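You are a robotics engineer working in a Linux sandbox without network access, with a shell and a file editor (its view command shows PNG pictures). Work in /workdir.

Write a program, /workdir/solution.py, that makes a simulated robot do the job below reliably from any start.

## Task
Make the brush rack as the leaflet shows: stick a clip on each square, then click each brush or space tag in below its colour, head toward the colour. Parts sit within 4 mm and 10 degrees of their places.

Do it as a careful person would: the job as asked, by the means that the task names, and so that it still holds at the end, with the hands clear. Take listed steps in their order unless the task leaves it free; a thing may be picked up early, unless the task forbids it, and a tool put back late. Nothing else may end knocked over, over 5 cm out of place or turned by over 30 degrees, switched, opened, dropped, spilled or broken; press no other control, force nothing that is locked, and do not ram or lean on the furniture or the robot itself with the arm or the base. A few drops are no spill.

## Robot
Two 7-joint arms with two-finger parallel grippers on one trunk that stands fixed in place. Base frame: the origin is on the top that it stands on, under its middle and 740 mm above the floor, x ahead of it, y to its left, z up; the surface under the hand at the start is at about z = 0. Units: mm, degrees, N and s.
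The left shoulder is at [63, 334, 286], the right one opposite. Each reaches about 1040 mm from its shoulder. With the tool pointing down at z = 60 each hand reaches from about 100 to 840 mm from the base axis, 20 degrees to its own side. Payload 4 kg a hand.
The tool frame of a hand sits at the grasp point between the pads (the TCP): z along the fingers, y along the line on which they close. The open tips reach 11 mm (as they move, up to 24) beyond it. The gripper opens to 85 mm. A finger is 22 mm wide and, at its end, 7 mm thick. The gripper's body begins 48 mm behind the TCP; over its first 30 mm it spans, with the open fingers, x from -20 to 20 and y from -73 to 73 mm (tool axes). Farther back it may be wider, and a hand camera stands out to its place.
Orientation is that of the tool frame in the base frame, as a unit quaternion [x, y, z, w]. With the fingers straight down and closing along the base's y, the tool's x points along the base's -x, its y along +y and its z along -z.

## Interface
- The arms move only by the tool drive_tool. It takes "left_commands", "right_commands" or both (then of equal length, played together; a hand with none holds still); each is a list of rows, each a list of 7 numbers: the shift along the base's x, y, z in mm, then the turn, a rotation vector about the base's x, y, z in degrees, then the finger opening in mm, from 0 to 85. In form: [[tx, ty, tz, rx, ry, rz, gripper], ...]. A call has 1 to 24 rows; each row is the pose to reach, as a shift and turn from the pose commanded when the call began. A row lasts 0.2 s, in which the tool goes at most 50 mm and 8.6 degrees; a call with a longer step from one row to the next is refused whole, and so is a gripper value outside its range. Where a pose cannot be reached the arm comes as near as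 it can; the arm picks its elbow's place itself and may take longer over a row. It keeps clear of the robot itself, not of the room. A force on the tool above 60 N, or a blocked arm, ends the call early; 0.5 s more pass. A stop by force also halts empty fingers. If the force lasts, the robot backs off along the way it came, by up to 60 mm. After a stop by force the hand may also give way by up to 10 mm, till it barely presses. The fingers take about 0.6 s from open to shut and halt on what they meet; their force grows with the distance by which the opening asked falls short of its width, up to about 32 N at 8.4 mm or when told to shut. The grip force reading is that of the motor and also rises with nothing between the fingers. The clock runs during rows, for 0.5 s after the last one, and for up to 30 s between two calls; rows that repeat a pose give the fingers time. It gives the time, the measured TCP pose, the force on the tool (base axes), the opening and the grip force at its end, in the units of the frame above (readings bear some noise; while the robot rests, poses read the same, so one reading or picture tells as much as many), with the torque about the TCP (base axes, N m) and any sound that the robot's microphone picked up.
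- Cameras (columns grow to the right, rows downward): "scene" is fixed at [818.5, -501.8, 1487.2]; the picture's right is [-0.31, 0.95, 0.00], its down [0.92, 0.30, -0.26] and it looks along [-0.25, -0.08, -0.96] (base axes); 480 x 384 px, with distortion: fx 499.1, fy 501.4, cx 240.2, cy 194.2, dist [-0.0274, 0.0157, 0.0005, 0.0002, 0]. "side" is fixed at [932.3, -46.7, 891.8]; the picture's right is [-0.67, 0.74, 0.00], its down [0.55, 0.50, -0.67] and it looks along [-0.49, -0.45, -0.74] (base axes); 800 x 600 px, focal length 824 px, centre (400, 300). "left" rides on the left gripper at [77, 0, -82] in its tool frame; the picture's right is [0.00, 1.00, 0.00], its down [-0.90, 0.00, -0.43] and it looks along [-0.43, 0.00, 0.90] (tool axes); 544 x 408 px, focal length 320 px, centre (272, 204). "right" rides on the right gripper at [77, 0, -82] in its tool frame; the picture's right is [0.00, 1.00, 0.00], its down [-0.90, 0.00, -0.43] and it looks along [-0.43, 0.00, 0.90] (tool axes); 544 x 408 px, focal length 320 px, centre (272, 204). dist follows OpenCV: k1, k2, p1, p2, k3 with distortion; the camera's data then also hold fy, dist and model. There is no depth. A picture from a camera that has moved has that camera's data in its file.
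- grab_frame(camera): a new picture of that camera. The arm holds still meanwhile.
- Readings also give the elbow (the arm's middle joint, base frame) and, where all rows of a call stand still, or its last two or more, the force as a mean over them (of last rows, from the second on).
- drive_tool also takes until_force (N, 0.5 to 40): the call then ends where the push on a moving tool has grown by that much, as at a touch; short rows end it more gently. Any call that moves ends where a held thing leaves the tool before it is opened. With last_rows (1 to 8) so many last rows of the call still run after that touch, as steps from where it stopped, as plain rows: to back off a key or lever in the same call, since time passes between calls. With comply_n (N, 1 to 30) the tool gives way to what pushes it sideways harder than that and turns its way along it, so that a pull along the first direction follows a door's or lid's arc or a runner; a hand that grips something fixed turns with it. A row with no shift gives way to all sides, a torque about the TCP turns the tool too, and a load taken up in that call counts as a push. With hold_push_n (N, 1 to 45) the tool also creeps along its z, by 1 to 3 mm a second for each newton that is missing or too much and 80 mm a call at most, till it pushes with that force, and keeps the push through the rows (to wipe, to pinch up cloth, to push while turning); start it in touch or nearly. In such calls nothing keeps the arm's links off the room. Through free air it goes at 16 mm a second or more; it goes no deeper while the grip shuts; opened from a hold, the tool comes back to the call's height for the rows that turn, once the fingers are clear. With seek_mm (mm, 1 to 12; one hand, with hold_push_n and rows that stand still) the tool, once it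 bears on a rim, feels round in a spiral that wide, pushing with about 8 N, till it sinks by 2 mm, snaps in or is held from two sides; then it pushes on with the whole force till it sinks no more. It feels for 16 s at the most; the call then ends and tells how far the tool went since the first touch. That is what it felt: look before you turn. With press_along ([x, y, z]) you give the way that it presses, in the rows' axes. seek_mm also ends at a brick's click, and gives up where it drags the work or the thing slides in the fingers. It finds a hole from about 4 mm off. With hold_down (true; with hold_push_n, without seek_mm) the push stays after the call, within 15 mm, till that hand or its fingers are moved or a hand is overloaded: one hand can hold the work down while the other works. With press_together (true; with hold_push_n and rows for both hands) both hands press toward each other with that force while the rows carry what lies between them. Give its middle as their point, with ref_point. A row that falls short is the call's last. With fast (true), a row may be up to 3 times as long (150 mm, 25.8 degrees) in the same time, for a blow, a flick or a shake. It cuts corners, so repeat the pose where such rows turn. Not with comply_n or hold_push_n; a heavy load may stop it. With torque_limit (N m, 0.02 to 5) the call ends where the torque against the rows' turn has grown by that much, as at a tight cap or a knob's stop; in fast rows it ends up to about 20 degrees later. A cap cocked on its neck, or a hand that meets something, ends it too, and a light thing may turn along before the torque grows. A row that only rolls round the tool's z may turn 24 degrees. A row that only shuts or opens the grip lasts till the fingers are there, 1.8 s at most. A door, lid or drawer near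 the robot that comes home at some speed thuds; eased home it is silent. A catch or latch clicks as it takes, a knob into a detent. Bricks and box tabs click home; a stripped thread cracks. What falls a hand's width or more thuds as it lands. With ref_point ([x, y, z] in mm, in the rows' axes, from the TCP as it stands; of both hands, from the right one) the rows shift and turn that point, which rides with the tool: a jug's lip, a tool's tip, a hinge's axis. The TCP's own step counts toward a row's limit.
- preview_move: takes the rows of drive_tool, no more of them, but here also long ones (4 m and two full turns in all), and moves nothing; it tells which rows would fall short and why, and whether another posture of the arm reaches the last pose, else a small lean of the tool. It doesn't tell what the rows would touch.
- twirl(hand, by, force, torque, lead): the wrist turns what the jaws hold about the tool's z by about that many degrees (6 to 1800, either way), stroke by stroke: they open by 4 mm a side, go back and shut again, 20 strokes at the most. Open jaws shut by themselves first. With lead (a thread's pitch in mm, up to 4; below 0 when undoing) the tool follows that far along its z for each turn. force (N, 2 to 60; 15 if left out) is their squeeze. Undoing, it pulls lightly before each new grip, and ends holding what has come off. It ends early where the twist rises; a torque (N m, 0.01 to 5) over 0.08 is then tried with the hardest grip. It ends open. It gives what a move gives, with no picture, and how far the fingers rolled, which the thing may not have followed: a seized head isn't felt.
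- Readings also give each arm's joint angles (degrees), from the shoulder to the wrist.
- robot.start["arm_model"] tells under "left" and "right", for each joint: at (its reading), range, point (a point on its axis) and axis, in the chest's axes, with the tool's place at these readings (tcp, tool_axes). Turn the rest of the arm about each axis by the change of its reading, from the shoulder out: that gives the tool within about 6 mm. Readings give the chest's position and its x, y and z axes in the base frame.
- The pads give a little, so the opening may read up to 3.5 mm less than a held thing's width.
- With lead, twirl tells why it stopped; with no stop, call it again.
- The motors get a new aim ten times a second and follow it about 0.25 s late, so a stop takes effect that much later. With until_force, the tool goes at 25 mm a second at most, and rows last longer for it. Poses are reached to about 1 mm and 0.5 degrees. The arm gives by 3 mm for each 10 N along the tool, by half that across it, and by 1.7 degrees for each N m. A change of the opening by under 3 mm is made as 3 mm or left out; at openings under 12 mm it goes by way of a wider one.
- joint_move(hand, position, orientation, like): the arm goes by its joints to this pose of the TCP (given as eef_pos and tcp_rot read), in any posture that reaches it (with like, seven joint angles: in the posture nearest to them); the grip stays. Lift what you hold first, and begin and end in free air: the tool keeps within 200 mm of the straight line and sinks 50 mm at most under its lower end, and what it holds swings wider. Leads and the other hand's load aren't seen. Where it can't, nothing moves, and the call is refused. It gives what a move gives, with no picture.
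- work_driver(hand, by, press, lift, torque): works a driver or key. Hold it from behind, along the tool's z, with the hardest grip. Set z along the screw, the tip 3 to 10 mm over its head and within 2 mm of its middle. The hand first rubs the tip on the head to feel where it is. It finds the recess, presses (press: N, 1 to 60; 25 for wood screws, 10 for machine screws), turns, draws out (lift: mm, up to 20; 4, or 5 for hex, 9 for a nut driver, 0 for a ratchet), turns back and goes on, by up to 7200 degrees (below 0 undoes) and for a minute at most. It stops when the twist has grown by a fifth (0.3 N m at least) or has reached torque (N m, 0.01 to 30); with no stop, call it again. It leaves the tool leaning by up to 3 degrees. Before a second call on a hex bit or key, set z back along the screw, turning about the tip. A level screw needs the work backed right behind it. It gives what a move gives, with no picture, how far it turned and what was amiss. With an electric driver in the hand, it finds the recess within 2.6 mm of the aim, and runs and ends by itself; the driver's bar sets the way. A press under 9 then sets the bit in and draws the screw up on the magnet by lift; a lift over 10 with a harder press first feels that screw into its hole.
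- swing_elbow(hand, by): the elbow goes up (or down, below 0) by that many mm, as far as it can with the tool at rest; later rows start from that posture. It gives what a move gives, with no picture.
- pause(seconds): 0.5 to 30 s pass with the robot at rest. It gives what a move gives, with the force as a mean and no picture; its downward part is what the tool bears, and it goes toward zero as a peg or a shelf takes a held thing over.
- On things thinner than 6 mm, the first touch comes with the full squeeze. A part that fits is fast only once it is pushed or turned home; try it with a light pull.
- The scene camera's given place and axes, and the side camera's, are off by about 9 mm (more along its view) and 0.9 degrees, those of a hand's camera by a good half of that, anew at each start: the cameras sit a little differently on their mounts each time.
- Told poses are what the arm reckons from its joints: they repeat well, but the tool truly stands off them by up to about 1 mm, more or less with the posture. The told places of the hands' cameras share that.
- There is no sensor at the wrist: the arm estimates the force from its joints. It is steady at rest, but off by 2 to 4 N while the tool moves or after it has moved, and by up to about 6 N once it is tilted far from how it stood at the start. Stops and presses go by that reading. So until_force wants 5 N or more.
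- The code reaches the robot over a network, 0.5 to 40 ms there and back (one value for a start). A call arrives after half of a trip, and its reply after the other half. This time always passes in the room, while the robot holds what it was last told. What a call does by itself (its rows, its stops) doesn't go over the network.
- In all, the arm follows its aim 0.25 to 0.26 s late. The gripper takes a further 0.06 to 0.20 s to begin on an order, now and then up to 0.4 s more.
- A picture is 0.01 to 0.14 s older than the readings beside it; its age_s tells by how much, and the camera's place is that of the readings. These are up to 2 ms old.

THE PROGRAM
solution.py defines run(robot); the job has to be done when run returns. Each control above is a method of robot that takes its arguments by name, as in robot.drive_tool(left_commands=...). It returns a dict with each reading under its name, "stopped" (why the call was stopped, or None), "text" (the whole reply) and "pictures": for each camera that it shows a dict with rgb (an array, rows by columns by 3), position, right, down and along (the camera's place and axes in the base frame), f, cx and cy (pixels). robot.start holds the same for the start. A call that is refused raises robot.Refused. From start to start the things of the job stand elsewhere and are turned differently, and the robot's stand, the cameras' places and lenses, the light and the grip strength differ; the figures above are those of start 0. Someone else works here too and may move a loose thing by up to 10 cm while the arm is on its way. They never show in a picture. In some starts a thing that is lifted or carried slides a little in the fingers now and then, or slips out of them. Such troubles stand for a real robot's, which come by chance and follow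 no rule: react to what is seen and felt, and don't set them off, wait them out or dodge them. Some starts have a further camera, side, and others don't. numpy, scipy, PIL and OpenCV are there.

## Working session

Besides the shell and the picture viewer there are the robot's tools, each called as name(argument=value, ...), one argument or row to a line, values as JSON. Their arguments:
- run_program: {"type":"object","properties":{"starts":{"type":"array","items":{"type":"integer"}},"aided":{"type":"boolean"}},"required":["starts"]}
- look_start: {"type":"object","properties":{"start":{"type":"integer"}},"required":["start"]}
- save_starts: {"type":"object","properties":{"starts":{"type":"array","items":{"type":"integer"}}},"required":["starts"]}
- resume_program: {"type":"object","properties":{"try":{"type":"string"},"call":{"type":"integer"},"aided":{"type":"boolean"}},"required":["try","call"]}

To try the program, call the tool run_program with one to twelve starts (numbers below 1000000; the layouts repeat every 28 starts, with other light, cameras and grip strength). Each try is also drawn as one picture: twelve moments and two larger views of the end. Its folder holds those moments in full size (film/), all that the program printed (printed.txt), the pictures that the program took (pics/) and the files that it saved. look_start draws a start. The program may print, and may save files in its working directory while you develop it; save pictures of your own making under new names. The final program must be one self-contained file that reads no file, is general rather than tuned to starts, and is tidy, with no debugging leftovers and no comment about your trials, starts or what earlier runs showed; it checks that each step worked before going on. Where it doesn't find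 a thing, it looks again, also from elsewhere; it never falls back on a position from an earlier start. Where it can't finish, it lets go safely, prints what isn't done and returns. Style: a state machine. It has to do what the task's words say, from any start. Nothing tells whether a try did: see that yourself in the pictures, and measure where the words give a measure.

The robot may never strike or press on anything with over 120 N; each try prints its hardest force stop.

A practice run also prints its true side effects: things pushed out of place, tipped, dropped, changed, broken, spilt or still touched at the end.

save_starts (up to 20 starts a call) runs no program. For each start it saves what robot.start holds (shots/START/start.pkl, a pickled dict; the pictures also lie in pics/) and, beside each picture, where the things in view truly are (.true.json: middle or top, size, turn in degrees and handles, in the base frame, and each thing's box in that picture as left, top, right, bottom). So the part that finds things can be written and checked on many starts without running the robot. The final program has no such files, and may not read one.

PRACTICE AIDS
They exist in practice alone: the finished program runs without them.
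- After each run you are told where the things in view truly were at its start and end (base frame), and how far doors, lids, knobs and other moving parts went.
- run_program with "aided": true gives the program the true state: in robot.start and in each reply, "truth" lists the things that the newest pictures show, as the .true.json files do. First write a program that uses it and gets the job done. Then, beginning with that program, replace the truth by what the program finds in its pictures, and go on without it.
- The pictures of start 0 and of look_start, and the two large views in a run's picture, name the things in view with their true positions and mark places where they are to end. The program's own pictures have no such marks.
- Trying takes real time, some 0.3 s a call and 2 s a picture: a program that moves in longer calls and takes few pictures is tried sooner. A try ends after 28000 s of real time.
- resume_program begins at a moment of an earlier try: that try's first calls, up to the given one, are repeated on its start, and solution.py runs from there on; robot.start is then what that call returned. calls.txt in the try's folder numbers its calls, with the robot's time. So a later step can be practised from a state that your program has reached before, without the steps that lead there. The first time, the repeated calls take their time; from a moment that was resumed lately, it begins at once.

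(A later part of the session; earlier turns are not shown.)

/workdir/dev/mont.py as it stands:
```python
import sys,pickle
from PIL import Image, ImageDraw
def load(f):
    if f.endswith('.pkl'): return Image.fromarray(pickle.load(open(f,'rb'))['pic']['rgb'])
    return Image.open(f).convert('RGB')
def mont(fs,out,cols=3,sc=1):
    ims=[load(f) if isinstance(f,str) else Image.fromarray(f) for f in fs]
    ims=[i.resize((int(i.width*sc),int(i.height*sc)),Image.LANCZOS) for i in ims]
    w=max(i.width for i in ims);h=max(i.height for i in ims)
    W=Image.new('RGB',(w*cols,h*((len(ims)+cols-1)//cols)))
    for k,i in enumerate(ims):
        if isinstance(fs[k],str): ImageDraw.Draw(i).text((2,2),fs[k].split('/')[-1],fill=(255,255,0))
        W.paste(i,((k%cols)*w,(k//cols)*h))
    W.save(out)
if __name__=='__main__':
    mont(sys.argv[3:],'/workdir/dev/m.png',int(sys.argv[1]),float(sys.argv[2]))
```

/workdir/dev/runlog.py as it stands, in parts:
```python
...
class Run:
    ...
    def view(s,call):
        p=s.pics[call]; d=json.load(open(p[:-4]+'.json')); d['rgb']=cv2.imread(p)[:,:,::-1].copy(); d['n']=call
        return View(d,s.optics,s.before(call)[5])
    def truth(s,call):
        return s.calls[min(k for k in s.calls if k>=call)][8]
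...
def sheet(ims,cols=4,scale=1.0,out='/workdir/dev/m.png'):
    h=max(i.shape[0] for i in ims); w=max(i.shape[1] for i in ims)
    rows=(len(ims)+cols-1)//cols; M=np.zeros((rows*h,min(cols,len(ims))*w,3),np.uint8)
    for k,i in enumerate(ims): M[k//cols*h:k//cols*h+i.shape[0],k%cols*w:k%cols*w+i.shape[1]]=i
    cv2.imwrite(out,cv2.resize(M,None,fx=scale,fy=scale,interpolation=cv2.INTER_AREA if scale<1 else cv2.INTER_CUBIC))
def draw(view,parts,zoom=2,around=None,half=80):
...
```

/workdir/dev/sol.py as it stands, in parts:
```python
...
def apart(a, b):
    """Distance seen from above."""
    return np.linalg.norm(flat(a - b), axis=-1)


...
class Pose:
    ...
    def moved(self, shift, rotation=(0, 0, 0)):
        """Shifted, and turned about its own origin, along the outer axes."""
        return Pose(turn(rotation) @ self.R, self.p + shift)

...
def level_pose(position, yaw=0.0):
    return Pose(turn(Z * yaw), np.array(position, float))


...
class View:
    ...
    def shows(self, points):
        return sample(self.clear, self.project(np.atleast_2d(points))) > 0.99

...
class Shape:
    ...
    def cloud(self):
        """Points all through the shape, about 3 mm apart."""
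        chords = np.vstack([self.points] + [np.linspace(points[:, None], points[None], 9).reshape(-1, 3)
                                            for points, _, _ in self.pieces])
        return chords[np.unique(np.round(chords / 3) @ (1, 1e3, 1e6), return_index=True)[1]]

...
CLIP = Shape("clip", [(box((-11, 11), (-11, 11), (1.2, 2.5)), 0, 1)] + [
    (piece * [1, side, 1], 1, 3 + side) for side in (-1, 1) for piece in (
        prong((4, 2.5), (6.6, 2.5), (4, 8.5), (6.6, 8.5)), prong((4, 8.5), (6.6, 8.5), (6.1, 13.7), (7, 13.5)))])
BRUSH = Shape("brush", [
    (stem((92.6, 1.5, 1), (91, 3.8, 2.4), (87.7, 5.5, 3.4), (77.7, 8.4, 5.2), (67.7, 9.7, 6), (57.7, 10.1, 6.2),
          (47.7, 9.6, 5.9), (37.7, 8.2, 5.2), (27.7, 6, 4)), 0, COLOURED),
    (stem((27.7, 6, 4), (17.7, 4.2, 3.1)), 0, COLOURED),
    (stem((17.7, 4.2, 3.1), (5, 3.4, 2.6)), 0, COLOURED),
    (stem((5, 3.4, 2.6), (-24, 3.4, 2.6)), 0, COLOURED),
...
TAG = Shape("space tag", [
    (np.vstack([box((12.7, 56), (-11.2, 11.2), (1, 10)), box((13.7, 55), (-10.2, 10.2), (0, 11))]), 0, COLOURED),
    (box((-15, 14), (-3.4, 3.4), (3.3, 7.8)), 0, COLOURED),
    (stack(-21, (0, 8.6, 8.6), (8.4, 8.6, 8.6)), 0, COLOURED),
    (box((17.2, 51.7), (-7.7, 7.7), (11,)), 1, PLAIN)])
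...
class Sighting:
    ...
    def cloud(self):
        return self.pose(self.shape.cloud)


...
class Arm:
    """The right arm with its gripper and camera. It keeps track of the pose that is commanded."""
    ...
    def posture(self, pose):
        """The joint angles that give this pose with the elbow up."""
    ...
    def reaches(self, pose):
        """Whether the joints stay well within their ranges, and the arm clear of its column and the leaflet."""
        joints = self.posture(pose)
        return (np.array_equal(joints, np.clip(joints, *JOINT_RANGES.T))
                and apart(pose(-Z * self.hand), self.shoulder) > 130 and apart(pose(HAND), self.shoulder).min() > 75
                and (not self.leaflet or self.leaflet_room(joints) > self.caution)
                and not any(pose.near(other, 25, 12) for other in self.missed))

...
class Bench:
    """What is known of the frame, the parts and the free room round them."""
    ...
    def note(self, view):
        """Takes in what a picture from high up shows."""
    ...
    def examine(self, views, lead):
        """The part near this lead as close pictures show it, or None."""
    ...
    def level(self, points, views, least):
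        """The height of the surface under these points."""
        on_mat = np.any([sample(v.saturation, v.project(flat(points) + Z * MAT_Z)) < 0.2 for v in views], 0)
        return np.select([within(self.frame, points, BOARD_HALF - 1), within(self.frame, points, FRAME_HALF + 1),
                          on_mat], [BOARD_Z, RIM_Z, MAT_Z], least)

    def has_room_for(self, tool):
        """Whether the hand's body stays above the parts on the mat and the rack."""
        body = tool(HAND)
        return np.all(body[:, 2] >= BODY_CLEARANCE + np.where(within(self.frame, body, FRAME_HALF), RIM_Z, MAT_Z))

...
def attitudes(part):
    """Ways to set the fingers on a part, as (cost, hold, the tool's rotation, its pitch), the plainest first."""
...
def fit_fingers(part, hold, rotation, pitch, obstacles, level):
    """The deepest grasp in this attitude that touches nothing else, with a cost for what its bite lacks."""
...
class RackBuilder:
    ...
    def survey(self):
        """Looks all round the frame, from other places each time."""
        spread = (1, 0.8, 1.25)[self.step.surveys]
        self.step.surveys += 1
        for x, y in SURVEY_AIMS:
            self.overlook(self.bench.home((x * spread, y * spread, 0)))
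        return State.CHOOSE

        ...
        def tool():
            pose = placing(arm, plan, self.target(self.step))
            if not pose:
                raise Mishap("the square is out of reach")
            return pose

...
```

run_program(
  starts=[13,14,15,16,17,18,19,20,22,23,26,27],
  aided=true,
)

```text
start 13: the program ran to its end; ended at 261 s after 118 calls; force stops 0; side effects: none; picture: runs/035_start13/film.png
truly, at the start (base frame, mm): beaded brush frame middle [332.0, -650.0, 15.0], turned 90.0 degrees; adhesive brush clip middle [440.0, -1072.0, 15.0], turned -147.0 degrees; adhesive brush clip middle [485.0, -1045.0, 15.0], turned 60.0 degrees; adhesive brush clip middle [538.0, -481.0, 15.0], turned -169.0 degrees; adhesive brush clip middle [484.0, -587.0, 15.0], turned -83.0 degrees; adhesive brush clip middle [542.0, -840.0, 15.0], turned -48.0 degrees; adhesive brush clip middle [274.0, -374.0, 15.0], turned 48.0 degrees; adhesive brush clip middle [529.0, -565.0, 15.0], turned -54.0 degrees; adhesive brush clip middle [475.0, -293.0, 15.0], turned 46.0 degrees; ink brush middle [315.0, -281.0, 20.0], turned 87.0 degrees; space tag middle [438.0, -351.0, 14.0], turned 86.0 degrees; ink brush middle [315.0, -961.0, 20.0], turned 88.0 degrees; ink brush middle [368.0, -238.0, 20.0], turned -92.0 degrees; space tag middle [507.0, -962.0, 14.0], turned 128.0 degrees; ink brush middle [323.0, -1081.0, 17.0], turned 121.0 degrees; ink brush middle [194.0, -336.0, 12.0], turned 179.0 degrees
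truly, at the end (base frame, mm): beaded brush frame middle [332.0, -650.0, 15.0], turned 90.0 degrees; adhesive brush clip middle [440.0, -1072.0, 15.0], turned -147.0 degrees; adhesive brush clip middle [485.0, -1045.0, 15.0], turned 60.0 degrees; adhesive brush clip middle [538.0, -481.0, 15.0], turned -169.0 degrees; adhesive brush clip middle [484.0, -587.0, 15.0], turned -83.0 degrees; adhesive brush clip middle [542.0, -840.0, 15.0], turned -48.0 degrees; adhesive brush clip middle [274.0, -374.0, 15.0], turned 48.0 degrees; adhesive brush clip middle [529.0, -565.0, 15.0], turned -54.0 degrees; adhesive brush clip middle [475.0, -293.0, 15.0], turned 46.0 degrees; ink brush middle [315.0, -281.0, 20.0], turned 87.0 degrees; space tag middle [438.0, -351.0, 14.0], turned 86.0 degrees; ink brush middle [315.0, -961.0, 20.0], turned 88.0 degrees; ink brush middle [368.0, -238.0, 20.0], turned -92.0 degrees; space tag middle [507.0, -962.0, 14.0], turned 128.0 degrees; ink brush middle [323.0, -1081.0, 17.0], turned 121.0 degrees; ink brush middle [194.0, -336.0, 12.0], turned 179.0 degrees

start 14: the program ran to its end; ended at 254 s after 112 calls; force stops 0; side effects: none; picture: runs/035_start14/film.png
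truly, at the start (base frame, mm): beaded brush frame middle [333.0, -670.0, 15.0], turned 91.0 degrees; adhesive brush clip middle [496.0, -1015.0, 15.0], turned 27.0 degrees; adhesive brush clip middle [557.0, -594.0, 11.0], turned 75.0 degrees; adhesive brush clip middle [484.0, -815.0, 15.0], turned 177.0 degrees; adhesive brush clip middle [553.0, -691.0, 12.0], turned -175.0 degrees; adhesive brush clip middle [480.0, -589.0, 15.0], turned 131.0 degrees; adhesive brush clip middle [552.0, -540.0, 12.0], turned 55.0 degrees; adhesive brush clip middle [499.0, -632.0, 15.0], turned -5.0 degrees; adhesive brush clip middle [557.0, -762.0, 12.0], turned -118.0 degrees; ink brush middle [542.0, -292.0, 17.0], turned -166.0 degrees; space tag middle [451.0, -277.0, 14.0], turned 155.0 degrees; ink brush middle [322.0, -981.0, 20.0], turned 89.0 degrees; ink brush middle [306.0, -421.0, 20.0], turned 89.0 degrees; space tag middle [423.0, -1100.0, 14.0], turned 151.0 degrees; ink brush middle [240.0, -1081.0, 18.0], turned 128.0 degrees; ink brush middle [384.0, -224.0, 16.0], turned 178.0 degrees
truly, at the end (base frame, mm): beaded brush frame middle [333.0, -670.0, 15.0], turned 91.0 degrees; adhesive brush clip middle [496.0, -1015.0, 15.0], turned 27.0 degrees; adhesive brush clip middle [557.0, -594.0, 11.0], turned 75.0 degrees; adhesive brush clip middle [484.0, -815.0, 15.0], turned 177.0 degrees; adhesive brush clip middle [553.0, -691.0, 12.0], turned -175.0 degrees; adhesive brush clip middle [480.0, -589.0, 15.0], turned 131.0 degrees; adhesive brush clip middle [552.0, -540.0, 12.0], turned 55.0 degrees; adhesive brush clip middle [499.0, -632.0, 15.0], turned -5.0 degrees; adhesive brush clip middle [557.0, -762.0, 12.0], turned -118.0 degrees; ink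 brush middle [542.0, -292.0, 17.0], turned -166.0 degrees; space tag middle [451.0, -277.0, 14.0], turned 155.0 degrees; ink brush middle [322.0, -981.0, 20.0], turned 89.0 degrees; ink brush middle [306.0, -421.0, 20.0], turned 89.0 degrees; space tag middle [423.0, -1100.0, 14.0], turned 151.0 degrees; ink brush middle [240.0, -1081.0, 18.0], turned 128.0 degrees; ink brush middle [384.0, -224.0, 16.0], turned 178.0 degrees

start 15: the program ran to its end; ended at 255 s after 115 calls; force stops 0; side effects: none; picture: runs/035_start15/film.png
truly, at the start (base frame, mm): beaded brush frame middle [328.0, -648.0, 15.0], turned 91.0 degrees; adhesive brush clip middle [513.0, -755.0, 15.0], turned -152.0 degrees; adhesive brush clip middle [556.0, -641.0, 10.0], turned 116.0 degrees; adhesive brush clip middle [476.0, -673.0, 15.0], turned 29.0 degrees; adhesive brush clip middle [477.0, -539.0, 15.0], turned -148.0 degrees; adhesive brush clip middle [415.0, -909.0, 15.0], turned -89.0 degrees; adhesive brush clip middle [511.0, -454.0, 15.0], turned -118.0 degrees; adhesive brush clip middle [553.0, -833.0, 12.0], turned 128.0 degrees; adhesive brush clip middle [495.0, -618.0, 15.0], turned -54.0 degrees; ink brush middle [397.0, -229.0, 19.0], turned 179.0 degrees; space tag middle [504.0, -361.0, 14.0], turned -73.0 degrees; ink brush middle [365.0, -953.0, 20.0], turned -94.0 degrees; ink brush middle [301.0, -399.0, 20.0], turned 89.0 degrees; space tag middle [517.0, -900.0, 14.0], turned -99.0 degrees; ink brush middle [332.0, -1066.0, 19.0], turned 52.0 degrees; ink brush middle [272.0, -269.0, 20.0], turned 125.0 degrees
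truly, at the end (base frame, mm): beaded brush frame middle [328.0, -648.0, 15.0], turned 91.0 degrees; adhesive brush clip middle [513.0, -755.0, 15.0], turned -152.0 degrees; adhesive brush clip middle [556.0, -641.0, 10.0], turned 116.0 degrees; adhesive brush clip middle [476.0, -673.0, 15.0], turned 29.0 degrees; adhesive brush clip middle [477.0, -539.0, 15.0], turned -148.0 degrees; adhesive brush clip middle [415.0, -909.0, 15.0], turned -89.0 degrees; adhesive brush clip middle [511.0, -454.0, 15.0], turned -118.0 degrees; adhesive brush clip middle [553.0, -833.0, 12.0], turned 128.0 degrees; adhesive brush clip middle [495.0, -618.0, 15.0], turned -54.0 degrees; ink brush middle [397.0, -229.0, 19.0], turned 179.0 degrees; space tag middle [504.0, -361.0, 14.0], turned -73.0 degrees; ink brush middle [365.0, -953.0, 20.0], turned -94.0 degrees; ink brush middle [301.0, -399.0, 20.0], turned 89.0 degrees; space tag middle [517.0, -900.0, 14.0], turned -99.0 degrees; ink brush middle [332.0, -1066.0, 19.0], turned 52.0 degrees; ink brush middle [272.0, -269.0, 20.0], turned 125.0 degrees

start 16: the program ran to its end; ended at 260 s after 114 calls; force stops 0; side effects: none; picture: runs/035_start16/film.png
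truly, at the start (base frame, mm): beaded brush frame middle [326.0, -661.0, 15.0], turned 89.0 degrees; adhesive brush clip middle [546.0, -644.0, 13.0], turned 106.0 degrees; adhesive brush clip middle [479.0, -913.0, 15.0], turned -79.0 degrees; adhesive brush clip middle [539.0, -574.0, 15.0], turned 135.0 degrees; adhesive brush clip middle [536.0, -427.0, 15.0], turned -144.0 degrees; adhesive brush clip middle [411.0, -928.0, 15.0], turned -170.0 degrees; adhesive brush clip middle [416.0, -364.0, 15.0], turned -138.0 degrees; adhesive brush clip middle [362.0, -287.0, 15.0], turned -138.0 degrees; adhesive brush clip middle [495.0, -422.0, 15.0], turned 30.0 degrees; ink brush middle [433.0, -259.0, 20.0], turned -176.0 degrees; space tag middle [531.0, -369.0, 14.0], turned 88.0 degrees; ink brush middle [204.0, -1032.0, 19.0], turned -156.0 degrees; ink brush middle [307.0, -411.0, 20.0], turned 87.0 degrees; space tag middle [498.0, -1023.0, 14.0], turned -82.0 degrees; ink brush middle [344.0, -1082.0, 18.0], turned -128.0 degrees; ink brush middle [244.0, -302.0, 20.0], turned -64.0 degrees
truly, at the end (base frame, mm): beaded brush frame middle [326.0, -661.0, 15.0], turned 89.0 degrees; adhesive brush clip middle [546.0, -644.0, 13.0], turned 106.0 degrees; adhesive brush clip middle [479.0, -913.0, 15.0], turned -79.0 degrees; adhesive brush clip middle [539.0, -574.0, 15.0], turned 135.0 degrees; adhesive brush clip middle [536.0, -427.0, 15.0], turned -144.0 degrees; adhesive brush clip middle [411.0, -928.0, 15.0], turned -170.0 degrees; adhesive brush clip middle [416.0, -364.0, 15.0], turned -138.0 degrees; adhesive brush clip middle [362.0, -287.0, 15.0], turned -138.0 degrees; adhesive brush clip middle [495.0, -422.0, 15.0], turned 30.0 degrees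; ink brush middle [433.0, -259.0, 20.0], turned -176.0 degrees; space tag middle [531.0, -369.0, 14.0], turned 88.0 degrees; ink brush middle [204.0, -1032.0, 19.0], turned -156.0 degrees; ink brush middle [307.0, -411.0, 20.0], turned 87.0 degrees; space tag middle [498.0, -1023.0, 14.0], turned -82.0 degrees; ink brush middle [344.0, -1082.0, 18.0], turned -128.0 degrees; ink brush middle [244.0, -302.0, 20.0], turned -64.0 degrees

start 17: the program ran to its end; ended at 249 s after 114 calls; force stops 0; side effects: none; picture: runs/035_start17/film.png
truly, at the start (base frame, mm): beaded brush frame middle [336.0, -641.0, 15.0], turned 90.0 degrees; adhesive brush clip middle [498.0, -679.0, 15.0], turned 84.0 degrees; adhesive brush clip middle [531.0, -861.0, 15.0], turned -129.0 degrees; adhesive brush clip middle [505.0, -626.0, 15.0], turned 91.0 degrees; adhesive brush clip middle [544.0, -466.0, 15.0], turned -81.0 degrees; adhesive brush clip middle [481.0, -588.0, 15.0], turned 74.0 degrees; adhesive brush clip middle [486.0, -404.0, 15.0], turned 49.0 degrees; adhesive brush clip middle [556.0, -651.0, 12.0], turned -96.0 degrees; adhesive brush clip middle [431.0, -256.0, 15.0], turned -109.0 degrees; ink brush middle [320.0, -272.0, 20.0], turned 87.0 degrees; space tag middle [499.0, -244.0, 14.0], turned 38.0 degrees; ink brush middle [507.0, -989.0, 20.0], turned 132.0 degrees; ink brush middle [298.0, -407.0, 20.0], turned 92.0 degrees; space tag middle [452.0, -887.0, 14.0], turned 115.0 degrees; ink brush middle [186.0, -1059.0, 16.0], turned -49.0 degrees; ink brush middle [310.0, -331.0, 20.0], turned 92.0 degrees
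truly, at the end (base frame, mm): beaded brush frame middle [336.0, -641.0, 15.0], turned 90.0 degrees; adhesive brush clip middle [498.0, -679.0, 15.0], turned 84.0 degrees; adhesive brush clip middle [531.0, -861.0, 15.0], turned -129.0 degrees; adhesive brush clip middle [505.0, -626.0, 15.0], turned 91.0 degrees; adhesive brush clip middle [544.0, -466.0, 15.0], turned -81.0 degrees; adhesive brush clip middle [481.0, -588.0, 15.0], turned 74.0 degrees; adhesive brush clip middle [486.0, -404.0, 15.0], turned 49.0 degrees; adhesive brush clip middle [556.0, -651.0, 12.0], turned -96.0 degrees; adhesive brush clip middle [431.0, -256.0, 15.0], turned -109.0 degrees; ink brush middle [320.0, -272.0, 20.0], turned 87.0 degrees; space tag middle [499.0, -244.0, 14.0], turned 38.0 degrees; ink brush middle [507.0, -989.0, 20.0], turned 132.0 degrees; ink brush middle [298.0, -407.0, 20.0], turned 92.0 degrees; space tag middle [452.0, -887.0, 14.0], turned 115.0 degrees; ink brush middle [186.0, -1059.0, 16.0], turned -49.0 degrees; ink brush middle [310.0, -331.0, 20.0], turned 92.0 degrees

start 18: the program ran to its end; ended at 253 s after 114 calls; force stops 0; side effects: none; picture: runs/035_start18/film.png
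truly, at the start (base frame, mm): beaded brush frame middle [332.0, -650.0, 15.0], turned 90.0 degrees; adhesive brush clip middle [431.0, -1023.0, 15.0], turned -24.0 degrees; adhesive brush clip middle [495.0, -804.0, 15.0], turned 14.0 degrees; adhesive brush clip middle [558.0, -626.0, 7.0], turned -179.0 degrees; adhesive brush clip middle [503.0, -876.0, 15.0], turned 96.0 degrees; adhesive brush clip middle [561.0, -575.0, 11.0], turned -45.0 degrees; adhesive brush clip middle [513.0, -551.0, 15.0], turned 72.0 degrees; adhesive brush clip middle [555.0, -776.0, 11.0], turned 90.0 degrees; adhesive brush clip middle [537.0, -664.0, 15.0], turned -71.0 degrees; ink brush middle [231.0, -271.0, 20.0], turned -108.0 degrees; space tag middle [472.0, -288.0, 14.0], turned 110.0 degrees; ink brush middle [223.0, -1054.0, 20.0], turned -7.0 degrees; ink brush middle [507.0, -395.0, 19.0], turned -109.0 degrees; space tag middle [529.0, -960.0, 14.0], turned -108.0 degrees; ink brush middle [297.0, -1067.0, 18.0], turned -160.0 degrees; ink brush middle [313.0, -354.0, 20.0], turned -91.0 degrees
truly, at the end (base frame, mm): beaded brush frame middle [332.0, -650.0, 15.0], turned 90.0 degrees; adhesive brush clip middle [431.0, -1023.0, 15.0], turned -24.0 degrees; adhesive brush clip middle [495.0, -804.0, 15.0], turned 14.0 degrees; adhesive brush clip middle [558.0, -626.0, 7.0], turned -179.0 degrees; adhesive brush clip middle [503.0, -876.0, 15.0], turned 96.0 degrees; adhesive brush clip middle [561.0, -575.0, 11.0], turned -45.0 degrees; adhesive brush clip middle [513.0, -551.0, 15.0], turned 72.0 degrees; adhesive brush clip middle [555.0, -776.0, 11.0], turned 90.0 degrees; adhesive brush clip middle [537.0, -664.0, 15.0], turned -71.0 degrees; ink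 brush middle [231.0, -271.0, 20.0], turned -108.0 degrees; space tag middle [472.0, -288.0, 14.0], turned 110.0 degrees; ink brush middle [223.0, -1054.0, 20.0], turned -7.0 degrees; ink brush middle [507.0, -395.0, 19.0], turned -109.0 degrees; space tag middle [529.0, -960.0, 14.0], turned -108.0 degrees; ink brush middle [297.0, -1067.0, 18.0], turned -160.0 degrees; ink brush middle [313.0, -354.0, 20.0], turned -91.0 degrees

start 19: the program ran to its end; ended at 255 s after 116 calls; force stops 0; side effects: none; picture: runs/035_start19/film.png
truly, at the start (base frame, mm): beaded brush frame middle [332.0, -650.0, 15.0], turned 90.0 degrees; adhesive brush clip middle [420.0, -1022.0, 15.0], turned 97.0 degrees; adhesive brush clip middle [555.0, -814.0, 11.0], turned -74.0 degrees; adhesive brush clip middle [476.0, -586.0, 15.0], turned 175.0 degrees; adhesive brush clip middle [530.0, -638.0, 15.0], turned 121.0 degrees; adhesive brush clip middle [544.0, -337.0, 15.0], turned 158.0 degrees; adhesive brush clip middle [492.0, -480.0, 15.0], turned 48.0 degrees; adhesive brush clip middle [481.0, -269.0, 15.0], turned 14.0 degrees; adhesive brush clip middle [538.0, -393.0, 15.0], turned -124.0 degrees; ink brush middle [228.0, -281.0, 19.0], turned -75.0 degrees; space tag middle [472.0, -341.0, 14.0], turned 2.0 degrees; ink brush middle [314.0, -961.0, 20.0], turned 88.0 degrees; ink brush middle [263.0, -411.0, 20.0], turned -90.0 degrees; space tag middle [530.0, -948.0, 14.0], turned -74.0 degrees; ink brush middle [314.0, -1054.0, 20.0], turned 99.0 degrees; ink brush middle [305.0, -339.0, 20.0], turned 92.0 degrees
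truly, at the end (base frame, mm): beaded brush frame middle [332.0, -650.0, 15.0], turned 90.0 degrees; adhesive brush clip middle [420.0, -1022.0, 15.0], turned 97.0 degrees; adhesive brush clip middle [555.0, -814.0, 11.0], turned -74.0 degrees; adhesive brush clip middle [476.0, -586.0, 15.0], turned 175.0 degrees; adhesive brush clip middle [530.0, -638.0, 15.0], turned 121.0 degrees; adhesive brush clip middle [544.0, -337.0, 15.0], turned 158.0 degrees; adhesive brush clip middle [492.0, -480.0, 15.0], turned 48.0 degrees; adhesive brush clip middle [481.0, -269.0, 15.0], turned 14.0 degrees; adhesive brush clip middle [538.0, -393.0, 15.0], turned -124.0 degrees; ink brush middle [228.0, -281.0, 19.0], turned -75.0 degrees; space tag middle [472.0, -341.0, 14.0], turned 2.0 degrees; ink brush middle [314.0, -961.0, 20.0], turned 88.0 degrees; ink brush middle [263.0, -411.0, 20.0], turned -90.0 degrees; space tag middle [530.0, -948.0, 14.0], turned -74.0 degrees; ink brush middle [314.0, -1054.0, 20.0], turned 99.0 degrees; ink brush middle [305.0, -339.0, 20.0], turned 92.0 degrees

start 20: the program ran to its end; ended at 253 s after 113 calls; force stops 0; side effects: none; picture: runs/035_start20/film.png
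truly, at the start (base frame, mm): beaded brush frame middle [332.0, -650.0, 15.0], turned 90.0 degrees; adhesive brush clip middle [407.0, -1000.0, 15.0], turned 178.0 degrees; adhesive brush clip middle [507.0, -880.0, 15.0], turned 19.0 degrees; adhesive brush clip middle [510.0, -760.0, 15.0], turned -113.0 degrees; adhesive brush clip middle [513.0, -829.0, 15.0], turned -141.0 degrees; adhesive brush clip middle [509.0, -485.0, 15.0], turned -86.0 degrees; adhesive brush clip middle [552.0, -695.0, 12.0], turned -158.0 degrees; adhesive brush clip middle [551.0, -478.0, 13.0], turned -141.0 degrees; adhesive brush clip middle [558.0, -358.0, 11.0], turned 54.0 degrees; ink brush middle [399.0, -259.0, 20.0], turned 98.0 degrees; space tag middle [476.0, -386.0, 14.0], turned 170.0 degrees; ink brush middle [230.0, -1004.0, 20.0], turned -83.0 degrees; ink brush middle [310.0, -401.0, 20.0], turned 88.0 degrees; space tag middle [515.0, -956.0, 14.0], turned 8.0 degrees; ink brush middle [262.0, -1077.0, 18.0], turned 112.0 degrees; ink brush middle [236.0, -352.0, 20.0], turned -96.0 degrees
truly, at the end (base frame, mm): beaded brush frame middle [332.0, -650.0, 15.0], turned 90.0 degrees; adhesive brush clip middle [407.0, -1000.0, 15.0], turned 178.0 degrees; adhesive brush clip middle [507.0, -880.0, 15.0], turned 19.0 degrees; adhesive brush clip middle [510.0, -760.0, 15.0], turned -113.0 degrees; adhesive brush clip middle [513.0, -829.0, 15.0], turned -141.0 degrees; adhesive brush clip middle [509.0, -485.0, 15.0], turned -86.0 degrees; adhesive brush clip middle [552.0, -695.0, 12.0], turned -158.0 degrees; adhesive brush clip middle [551.0, -478.0, 13.0], turned -141.0 degrees; adhesive brush clip middle [558.0, -358.0, 11.0], turned 54.0 degrees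; ink brush middle [399.0, -259.0, 20.0], turned 98.0 degrees; space tag middle [476.0, -386.0, 14.0], turned 170.0 degrees; ink brush middle [230.0, -1004.0, 20.0], turned -83.0 degrees; ink brush middle [310.0, -401.0, 20.0], turned 88.0 degrees; space tag middle [515.0, -956.0, 14.0], turned 8.0 degrees; ink brush middle [262.0, -1077.0, 18.0], turned 112.0 degrees; ink brush middle [236.0, -352.0, 20.0], turned -96.0 degrees

start 22: the program ran to its end; ended at 273 s after 117 calls; force stops 0; side effects: none; picture: runs/035_start22/film.png
truly, at the start (base frame, mm): beaded brush frame middle [326.0, -654.0, 15.0], turned 90.0 degrees; adhesive brush clip middle [532.0, -552.0, 15.0], turned 161.0 degrees; adhesive brush clip middle [313.0, -940.0, 15.0], turned -144.0 degrees; adhesive brush clip middle [550.0, -618.0, 11.0], turned 93.0 degrees; adhesive brush clip middle [496.0, -612.0, 15.0], turned 54.0 degrees; adhesive brush clip middle [504.0, -809.0, 15.0], turned -150.0 degrees; adhesive brush clip middle [543.0, -673.0, 13.0], turned 36.0 degrees; adhesive brush clip middle [552.0, -763.0, 10.0], turned 174.0 degrees; adhesive brush clip middle [369.0, -274.0, 15.0], turned -84.0 degrees; ink brush middle [442.0, -342.0, 20.0], turned -166.0 degrees; space tag middle [190.0, -348.0, 10.0], turned 179.0 degrees; ink brush middle [417.0, -1060.0, 20.0], turned 1.0 degrees; ink brush middle [303.0, -405.0, 20.0], turned 88.0 degrees; space tag middle [529.0, -978.0, 14.0], turned 166.0 degrees; ink brush middle [243.0, -1061.0, 20.0], turned -59.0 degrees; ink brush middle [298.0, -344.0, 20.0], turned 92.0 degrees
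truly, at the end (base frame, mm): beaded brush frame middle [326.0, -654.0, 15.0], turned 90.0 degrees; adhesive brush clip middle [532.0, -552.0, 15.0], turned 161.0 degrees; adhesive brush clip middle [313.0, -940.0, 15.0], turned -144.0 degrees; adhesive brush clip middle [550.0, -618.0, 11.0], turned 93.0 degrees; adhesive brush clip middle [496.0, -612.0, 15.0], turned 54.0 degrees; adhesive brush clip middle [504.0, -809.0, 15.0], turned -150.0 degrees; adhesive brush clip middle [543.0, -673.0, 13.0], turned 36.0 degrees; adhesive brush clip middle [552.0, -763.0, 10.0], turned 174.0 degrees; adhesive brush clip middle [369.0, -274.0, 15.0], turned -84.0 degrees; ink brush middle [442.0, -342.0, 20.0], turned -166.0 degrees; space tag middle [190.0, -348.0, 10.0], turned 179.0 degrees; ink brush middle [417.0, -1060.0, 20.0], turned 1.0 degrees; ink brush middle [303.0, -405.0, 20.0], turned 88.0 degrees; space tag middle [529.0, -978.0, 14.0], turned 166.0 degrees; ink brush middle [243.0, -1061.0, 20.0], turned -59.0 degrees; ink brush middle [298.0, -344.0, 20.0], turned 92.0 degrees

start 23: the program ran to its end; ended at 260 s after 114 calls; force stops 0; side effects: none; picture: runs/035_start23/film.png
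truly, at the start (base frame, mm): beaded brush frame middle [332.0, -650.0, 15.0], turned 90.0 degrees; adhesive brush clip middle [462.0, -1051.0, 15.0], turned 29.0 degrees; adhesive brush clip middle [484.0, -508.0, 15.0], turned 92.0 degrees; adhesive brush clip middle [559.0, -667.0, 7.0], turned -103.0 degrees; adhesive brush clip middle [540.0, -820.0, 15.0], turned 12.0 degrees; adhesive brush clip middle [472.0, -415.0, 15.0], turned 40.0 degrees; adhesive brush clip middle [489.0, -562.0, 15.0], turned -86.0 degrees; adhesive brush clip middle [540.0, -592.0, 15.0], turned -64.0 degrees; adhesive brush clip middle [415.0, -409.0, 15.0], turned 163.0 degrees; ink brush middle [392.0, -276.0, 20.0], turned -111.0 degrees; space tag middle [460.0, -349.0, 14.0], turned 95.0 degrees; ink brush middle [398.0, -954.0, 20.0], turned -130.0 degrees; ink brush middle [560.0, -467.0, 12.0], turned 2.0 degrees; space tag middle [522.0, -908.0, 14.0], turned 143.0 degrees; ink brush middle [252.0, -1072.0, 20.0], turned 88.0 degrees; ink brush middle [305.0, -339.0, 20.0], turned 92.0 degrees
truly, at the end (base frame, mm): beaded brush frame middle [332.0, -650.0, 15.0], turned 90.0 degrees; adhesive brush clip middle [462.0, -1051.0, 15.0], turned 29.0 degrees; adhesive brush clip middle [484.0, -508.0, 15.0], turned 92.0 degrees; adhesive brush clip middle [559.0, -667.0, 7.0], turned -103.0 degrees; adhesive brush clip middle [540.0, -820.0, 15.0], turned 12.0 degrees; adhesive brush clip middle [472.0, -415.0, 15.0], turned 40.0 degrees; adhesive brush clip middle [489.0, -562.0, 15.0], turned -86.0 degrees; adhesive brush clip middle [540.0, -592.0, 15.0], turned -64.0 degrees; adhesive brush clip middle [415.0, -409.0, 15.0], turned 163.0 degrees; ink brush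 middle [392.0, -276.0, 20.0], turned -111.0 degrees; space tag middle [460.0, -349.0, 14.0], turned 95.0 degrees; ink brush middle [398.0, -954.0, 20.0], turned -130.0 degrees; ink brush middle [560.0, -467.0, 12.0], turned 2.0 degrees; space tag middle [522.0, -908.0, 14.0], turned 143.0 degrees; ink brush middle [252.0, -1072.0, 20.0], turned 88.0 degrees; ink brush middle [305.0, -339.0, 20.0], turned 92.0 degrees

start 26: the program ran to its end; ended at 251 s after 117 calls; force stops 0; side effects: none; picture: runs/035_start26/film.png
truly, at the start (base frame, mm): beaded brush frame middle [324.0, -688.0, 15.0], turned 90.0 degrees; adhesive brush clip middle [470.0, -695.0, 15.0], turned -2.0 degrees; adhesive brush clip middle [403.0, -946.0, 15.0], turned -37.0 degrees; adhesive brush clip middle [526.0, -469.0, 15.0], turned 141.0 degrees; adhesive brush clip middle [534.0, -800.0, 15.0], turned -116.0 degrees; adhesive brush clip middle [525.0, -647.0, 15.0], turned -60.0 degrees; adhesive brush clip middle [516.0, -316.0, 15.0], turned 97.0 degrees; adhesive brush clip middle [535.0, -739.0, 15.0], turned -80.0 degrees; adhesive brush clip middle [454.0, -374.0, 15.0], turned -28.0 degrees; ink brush middle [392.0, -276.0, 20.0], turned 88.0 degrees; space tag middle [222.0, -306.0, 14.0], turned -173.0 degrees; ink brush middle [520.0, -981.0, 20.0], turned -2.0 degrees; ink brush middle [303.0, -438.0, 20.0], turned 88.0 degrees; space tag middle [404.0, -1046.0, 14.0], turned -53.0 degrees; ink brush middle [248.0, -1044.0, 20.0], turned 150.0 degrees; ink brush middle [298.0, -377.0, 20.0], turned 92.0 degrees
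truly, at the end (base frame, mm): beaded brush frame middle [324.0, -688.0, 15.0], turned 90.0 degrees; adhesive brush clip middle [470.0, -695.0, 15.0], turned -2.0 degrees; adhesive brush clip middle [403.0, -946.0, 15.0], turned -37.0 degrees; adhesive brush clip middle [526.0, -469.0, 15.0], turned 141.0 degrees; adhesive brush clip middle [534.0, -800.0, 15.0], turned -116.0 degrees; adhesive brush clip middle [525.0, -647.0, 15.0], turned -60.0 degrees; adhesive brush clip middle [516.0, -316.0, 15.0], turned 97.0 degrees; adhesive brush clip middle [535.0, -739.0, 15.0], turned -80.0 degrees; adhesive brush clip middle [454.0, -374.0, 15.0], turned -28.0 degrees; ink brush middle [392.0, -276.0, 20.0], turned 88.0 degrees; space tag middle [222.0, -306.0, 14.0], turned -173.0 degrees; ink brush middle [520.0, -981.0, 20.0], turned -2.0 degrees; ink brush middle [303.0, -438.0, 20.0], turned 88.0 degrees; space tag middle [404.0, -1046.0, 14.0], turned -53.0 degrees; ink brush middle [248.0, -1044.0, 20.0], turned 150.0 degrees; ink brush middle [298.0, -377.0, 20.0], turned 92.0 degrees

start 27: the program ran to its end; ended at 252 s after 114 calls; force stops 0; side effects: none; picture: runs/035_start27/film.png
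truly, at the start (base frame, mm): beaded brush frame middle [332.0, -650.0, 15.0], turned 90.0 degrees; adhesive brush clip middle [540.0, -789.0, 15.0], turned 33.0 degrees; adhesive brush clip middle [507.0, -859.0, 15.0], turned -78.0 degrees; adhesive brush clip middle [540.0, -637.0, 15.0], turned 33.0 degrees; adhesive brush clip middle [532.0, -440.0, 15.0], turned 178.0 degrees; adhesive brush clip middle [514.0, -396.0, 15.0], turned -142.0 degrees; adhesive brush clip middle [489.0, -674.0, 15.0], turned 99.0 degrees; adhesive brush clip middle [443.0, -391.0, 15.0], turned 161.0 degrees; adhesive brush clip middle [540.0, -686.0, 15.0], turned 133.0 degrees; ink brush middle [231.0, -271.0, 20.0], turned -83.0 degrees; space tag middle [468.0, -288.0, 14.0], turned -55.0 degrees; ink brush middle [190.0, -977.0, 16.0], turned -111.0 degrees; ink brush middle [193.0, -407.0, 16.0], turned -87.0 degrees; space tag middle [469.0, -973.0, 14.0], turned -51.0 degrees; ink brush middle [323.0, -1076.0, 20.0], turned 80.0 degrees; ink brush middle [305.0, -339.0, 20.0], turned 92.0 degrees
truly, at the end (base frame, mm): beaded brush frame middle [332.0, -650.0, 15.0], turned 90.0 degrees; adhesive brush clip middle [540.0, -789.0, 15.0], turned 33.0 degrees; adhesive brush clip middle [507.0, -859.0, 15.0], turned -78.0 degrees; adhesive brush clip middle [540.0, -637.0, 15.0], turned 33.0 degrees; adhesive brush clip middle [532.0, -440.0, 15.0], turned 178.0 degrees; adhesive brush clip middle [514.0, -396.0, 15.0], turned -142.0 degrees; adhesive brush clip middle [489.0, -674.0, 15.0], turned 99.0 degrees; adhesive brush clip middle [443.0, -391.0, 15.0], turned 161.0 degrees; adhesive brush clip middle [540.0, -686.0, 15.0], turned 133.0 degrees; ink brush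 middle [231.0, -271.0, 20.0], turned -83.0 degrees; space tag middle [468.0, -288.0, 14.0], turned -55.0 degrees; ink brush middle [190.0, -977.0, 16.0], turned -111.0 degrees; ink brush middle [193.0, -407.0, 16.0], turned -87.0 degrees; space tag middle [469.0, -973.0, 14.0], turned -51.0 degrees; ink brush middle [323.0, -1076.0, 20.0], turned 80.0 degrees; ink brush middle [305.0, -339.0, 20.0], turned 92.0 degrees
```

```bash
cd /workdir; python dev/cdig.py 035
```

```text
== 13 clips 8
    brush (194.3,-335.9) head 89 tilt 0 h4 room 121 lean 25 askew [-0. -0.] bite 5.3 -> tilt 0 2.9s
    FALSE clip (240.6,-838.8) head 2 tilt 13 s 0.20
    FALSE clip (493.5,-834.) head 92 tilt 8 s 0.21
    FALSE clip (141.,-850.5) head 97 tilt 21 s 0.18
    space tag (507.1,-961.9) head 39 tilt 7 h0 room 109 lean 25 askew [-23.3 -19. ] bite 3.3 -> tilt 0 8.7s
    clip (484.7,-1045.3) head 150 tilt 0 h1 room 81 lean 25 askew [0. 0.] bite 4.4 -> tilt 0 9.4s
    clip (439.8,-1072.1) head -57 tilt 0 h1 room 86 lean 25 askew [0. 0.] bite 4.4 -> tilt 0 3.4s
    brush (324.,-1081.1) head 31 tilt 6 h4 room 54 lean 21 askew [ 0.2 -0.6] bite 5.5 -> tilt 8 6.5s
== 14 clips 7
    FALSE clip (239.2,-475.8) head -3 tilt 24 s 0.17
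    FALSE clip (474.9,-836.5) head 91 tilt 171 s 0.18
    clip (474.9,-836.5) head 91 tilt 171 h2 room 5 lean 50 askew [10.  11.1] bite -3.2 -> tilt 87 12.1s
    FALSE clip (498.5,-849.9) head 3 tilt 8 s 0.20
    FALSE clip (246.2,-859.8) head 5 tilt 11 s 0.22
    clip (495.9,-1013.9) head -63 tilt 0 h1 room 8 lean 20 askew [-0. -0.] bite 4.4 -> tilt 5 2.1s
    brush (240.5,-1079.8) head 38 tilt 9 h0 room 0 lean 30 askew [ 4.  -6.9] bite 3.6 -> tilt 0 2.7s
    space tag (422.9,-1099.4) head 61 tilt 0 h0 room 10 lean 55 askew [-0. -0.] bite 2.6 -> tilt 0 3.8s
== 15 clips 8
    FALSE clip (219.1,-473.7) head 82 tilt 22 s 0.18
== 16 clips 8
    brush (433.3,-257.5) head 94 tilt 0 h1 room 97 lean 0 askew [0. 0.] bite 6.3 -> tilt 0 2.6s
    brush (244.,-301.6) head -154 tilt 0 h1 room 103 lean 5 askew [0. 0.] bite 6.3 -> tilt 0 1.5s
    FALSE clip (218.7,-597.5) head -91 tilt 19 s 0.21
    FALSE clip (485.9,-846.) head 1 tilt 10 s 0.19
    space tag (497.7,-1022.6) head -172 tilt 0 h0 room 12 lean 35 askew [12.2  8.5] bite 2.9 -> tilt 0 6.9s
    brush (345.1,-1078.7) head 146 tilt 36 h4 room 31 lean 35 askew [ -6.2 -17.2] bite 10.7 -> tilt 16 5.0s
== 17 clips 8
    FALSE clip (496.9,-826.1) head 2 tilt 12 s 0.21
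    FALSE clip (243.8,-840.5) head 4 tilt 16 s 0.20
    brush (506.1,-989.) head 42 tilt 0 h4 room 20 lean 20 askew [0. 0.] bite 5.3 -> tilt 5 7.3s
== 18 clips 8
    brush (230.1,-271.1) head 162 tilt 0 h0 room 113 lean 25 askew [0. 0.] bite 3.2 -> tilt 0 2.0s
    FALSE clip (437.4,-457.7) head -105 tilt 26 s 0.18
    clip (437.4,-457.7) head -105 tilt 26 h1 room 89 lean 25 askew [-0.3 -0.7] bite 4.3 -> tilt 0 7.9s
    clip (560.5,-575.1) head 47 tilt 16 h1 room 97 lean 14 askew [-0.3 -1.9] bite 4.6 -> tilt 0 10.2s
    FALSE clip (226.1,-714.3) head 91 tilt 13 s 0.25
    clip (555.,-776.4) head 0 tilt 24 h0 room 90 lean 25 askew [-3.1  8.6] bite 5.0 -> tilt 7 13.3s
    FALSE clip (226.7,-839.5) head 100 tilt 17 s 0.19
== 19 clips 8
    LOST clip 314.8 -90.3 0.32
    brush (226.5,-281.5) head -165 tilt 0 h0 room 98 lean 25 askew [0. 0.] bite 3.2 -> tilt 0 1.9s
    clip (554.3,-814.6) head 18 tilt 22 h1 room 55 lean 18 askew [-0.2  0.9] bite 4.3 -> tilt 0 9.1s
    FALSE clip (493.6,-835.) head 0 tilt 0 s 0.20
    FALSE clip (227.5,-840.3) head 94 tilt 24 s 0.22
    space tag (529.5,-947.8) head -164 tilt 0 h0 room 37 lean 40 askew [-0.  0.] bite 2.8 -> tilt 0 6.2s
    brush (314.1,-1054.3) head 9 tilt 0 h4 room 38 lean 10 askew [ 0. -0.] bite 5.3 -> tilt 0 3.1s
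    FALSE clip (299.9,-1059.4) head 7 tilt 111 s 0.23
    clip (299.9,-1059.4) head 7 tilt 111 NONE
== 20 clips 8
    brush (235.1,-351.3) head 174 tilt 0 h1 room 69 lean 5 askew [0. 0.] bite 6.3 -> tilt 0 2.0s
    clip (557.9,-357.) head -38 tilt 18 h1 room 67 lean 18 askew [0.2 0.8] bite 4.5 -> tilt 0 6.6s
    FALSE clip (227.6,-839.2) head 93 tilt 20 s 0.22
    FALSE clip (493.7,-833.2) head 1 tilt 5 s 0.19
    clip (493.7,-833.2) head 1 tilt 5 h1 room 33 lean 16 askew [-0.4 -1.6] bite 2.9 -> tilt 0 8.4s
    brush (262.4,-1073.4) head 19 tilt 33 h4 room 0 lean 16 askew [ 0.3 -1.2] bite 5.7 -> tilt 3 6.4s
== 22 clips 7
    brush (441.8,-341.1) head 104 tilt 0 h1 room 72 lean 0 askew [0. 0.] bite 6.3 -> tilt 0 3.0s
    space tag (189.4,-348.) head 88 tilt 31 NONE
    FALSE clip (420.7,-461.2) head -180 tilt 21 s 0.19
    FALSE clip (215.9,-833.6) head -91 tilt 106 s 0.21
    clip (215.9,-833.6) head -91 tilt 106 h2 room 7 lean 0 askew [-0.  -3.7] bite 3.8 -> tilt 51 8.9s
    FALSE clip (487.,-838.) head -88 tilt 7 s 0.19
    space tag (528.3,-978.) head 76 tilt 0 h0 room 36 lean 25 askew [-0.  0.] bite 3.2 -> tilt 0 1.0s
    brush (416.3,-1060.1) head -89 tilt 0 h0 room 14 lean 25 askew [-0. -0.] bite 3.2 -> tilt 0 1.5s
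    brush (242.8,-1061.7) head -149 tilt 0 h1 room 7 lean 5 askew [0. 5.] bite 6.9 -> tilt 0 2.0s
== 23 clips 8
    brush (390.8,-274.7) head 159 tilt 0 NONE
    brush (559.7,-466.7) head -87 tilt 0 h4 room 97 lean 0 askew [0. 0.] bite 5.3 -> tilt 0 3.8s
    clip (558.7,-665.9) head -13 tilt 0 h1 room 81 lean 0 askew [15. -0.] bite 4.4 -> tilt 0 8.5s
    FALSE clip (241.2,-838.6) head 5 tilt 10 s 0.23
    FALSE clip (222.3,-849.2) head 11 tilt 28 s 0.18
    clip (222.3,-849.2) head 11 tilt 28 h1 room 22 lean 25 askew [29.8  2.5] bite 4.5 -> tilt 0 16.6s
    clip (462.1,-1050.7) head -61 tilt 0 h1 room 56 lean 20 askew [-0. -0.] bite 4.4 -> tilt 5 2.1s
    brush (252.4,-1071.5) head -2 tilt 0 h1 room 38 lean 11 askew [ 0.9 -4.9] bite 5.9 -> tilt 0 2.8s
== 26 clips 8
    space tag (221.2,-306.2) head 97 tilt 0 h0 room 137 lean 35 askew [-0.  0.] bite 2.9 -> tilt 0 1.5s
    brush (519.8,-982.1) head -92 tilt 0 h0 room 57 lean 25 askew [0. 0.] bite 3.2 -> tilt 0 5.1s
    space tag (404.3,-1046.2) head -143 tilt 0 h0 room 55 lean 45 askew [10.5 10.5] bite 2.7 -> tilt 0 5.0s
== 27 clips 8
    brush (231.1,-272.1) head -173 tilt 0 h1 room 119 lean 5 askew [0. 0.] bite 6.3 -> tilt 0 1.6s
    brush (192.7,-407.9) head -177 tilt 6 h0 room 74 lean 30 askew [-1.4 -2.4] bite 4.7 -> tilt 0 3.5s
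    FALSE clip (208.4,-414.6) head 8 tilt 105 s 0.20
    clip (208.4,-414.6) head 8 tilt 105 h0 room 20 lean 50 askew [-19.6  -1.4] bite -7.0 -> tilt 21 5.3s
    TILT clip (506.6,-860.6) head 11 tilt 8 true 0 s 0.47
    space tag (468.,-975.4) head -141 tilt 0 h0 room 75 lean 30 askew [13.   7.4] bite 3.1 -> tilt 0 1.8s
    brush (323.7,-1077.4) head -10 tilt 0 h1 room 22 lean 25 askew [ 0. -0.] bite 6.3 -> tilt 0 6.5s
```

```bash
cd /workdir/dev; cat > coll.py <<'E'
from runlog import *
class _Rb: start=pickle.load(open('/workdir/shots/0/start.pkl','rb'))
def allruns():
    return sorted(((int(d.split('/')[-1][:3]),int(d.split('start')[-1])) for a in ('033','034','035') for d in glob.glob('/workdir/runs/%s_*'%a)),key=lambda a:a[1])
def load(st):
    n=[a for a in allruns() if a[1]==st][0][0] if not isinstance(st,tuple) else st[0]; st=st[1] if isinstance(st,tuple) else st
    R=Run(n,st); R.arm=Arm(_Rb); R.arm.leaflet=Pose(*R.log['leaflet']); R.bench=Bench(R.home,R.colours); keys=list(R.pics)
    R.text=open(R.dir+'/printed.txt').read(); c=int(re.search(r'#(\d+) t\d+ SURVEY',R.text)[1])
    R.setup=[k for k in keys if k<=c]; R.survey=[k for k in keys if k>c][:6]; R.looks=[]
    for m in re.finditer(r'#(\d+) t\d+ INSPECT \(\d, (\w+)\)\n +lead (\w[\w ]*) at \[ *([-\d.]+) +([-\d.]+) *\]',R.text):
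        shape={'clip':CLIP,'brush':BRUSH,'space tag':TAG}[m[3]]
        R.looks.append((Sighting(shape,level_pose(np.array([float(m[4]),float(m[5]),14])-shape.middle),1,eval(m[2])),[k for k in keys if k>int(m[1])][:2]))
    return R
def near(R,x,y): return min(R.looks,key=lambda l:apart(l[0].middle,np.array([x,y,0])))
E
cat > t2.py <<'E'
from coll import *
ims=[]
for st in (14,22):
    R=load(st); V=[R.view(k) for k in R.survey]
    for v in V: R.bench.note(v)
    for t in R.truth(R.survey[0]):
        if 'clip' not in t['name']: continue
        c=np.array(t['centre']); l=min([l for l in R.bench.leads if l.shape is CLIP],key=lambda l:apart(l.middle,c))
        if apart(l.middle,c)>5 or l.score<0.33:
            print(st,c,t['tilt'],apart(l.middle,c),l.score)
            ims+=[draw(v,[],4,c,35) for v in V if v.shows(c).all()]
sheet(ims,6,1)
R=load(22); lead,ks=near(R,189,-348); V=[R.view(k) for k in ks]; p=R.bench.examine(V,lead); print(p.pose.tilt,p.cloud[:,2].min())
from collections import Counter
C=Counter(); out=[]
for cost,hold,rot,pitch in attitudes(p):
    g,lack=fit_fingers(p,hold,rot,pitch,np.zeros((0,3)),lambda at:R.bench.level(at,V,0))
    ok=[R.arm.reaches(q) for q in (g.tool,g.hover,g.tool.moved(Z*60))]+[R.bench.has_room_for(g.tool)]
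    C[tuple(map(bool,ok))]+=1
    if ok[0]: out.append((round(cost+lack),round(lack),ok,pitch,R.arm.posture(g.tool).round()))
print(C); [print(o) for o in sorted(out,key=lambda o:o[0])[:6]]
E
python t2.py
```

```text
14 [ 480. -589.   15.] 0 1.0138084826977078 0.3214173814506537
14 [ 499. -632.   15.] 0 0.5279408309006104 0.13616687788633874
22 [ 496. -612.   15.] 0 1.7707214969064942 0.22903799444229578
30.840247080711563 -0.38217507419613117
Counter({(False, False, False, True): 2295, (False, False, False, False): 796, (True, True, True, True): 390, (True, True, True, False): 264, (False, True, False, False): 117, (False, True, True, False): 48, (False, True, False, True): 36, (False, False, True, False): 21, (True, False, True, False): 15, (False, True, True, True): 8, (True, False, False, True): 4, (True, False, False, False): 3, (True, True, False, False): 3, (False, False, True, True): 2})
(65, 28, [True, True, True, np.False_], -50, array([ 68.,  54.,   0., 138.,  34.,  40., -22.]))
(65, 26, [True, True, True, np.False_], -55, array([ 69.,  58.,   0., 134.,  31.,  45., -19.]))
(119, 80, [True, True, True, np.False_], -45, array([ 56.,  50.,   0., 137.,  31.,  40., -19.]))
(125, 85, [True, True, True, np.False_], -50, array([ 57.,  53.,   0., 133.,  27.,  45., -17.]))
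(130, 88, [True, True, True, np.False_], -55, array([ 57.,  57.,   0., 129.,  25.,  50., -15.]))
(130, 88, [True, True, True, np.False_], -55, array([-59.,  57.,   0., 131., -27.,  48.,  17.]))
```

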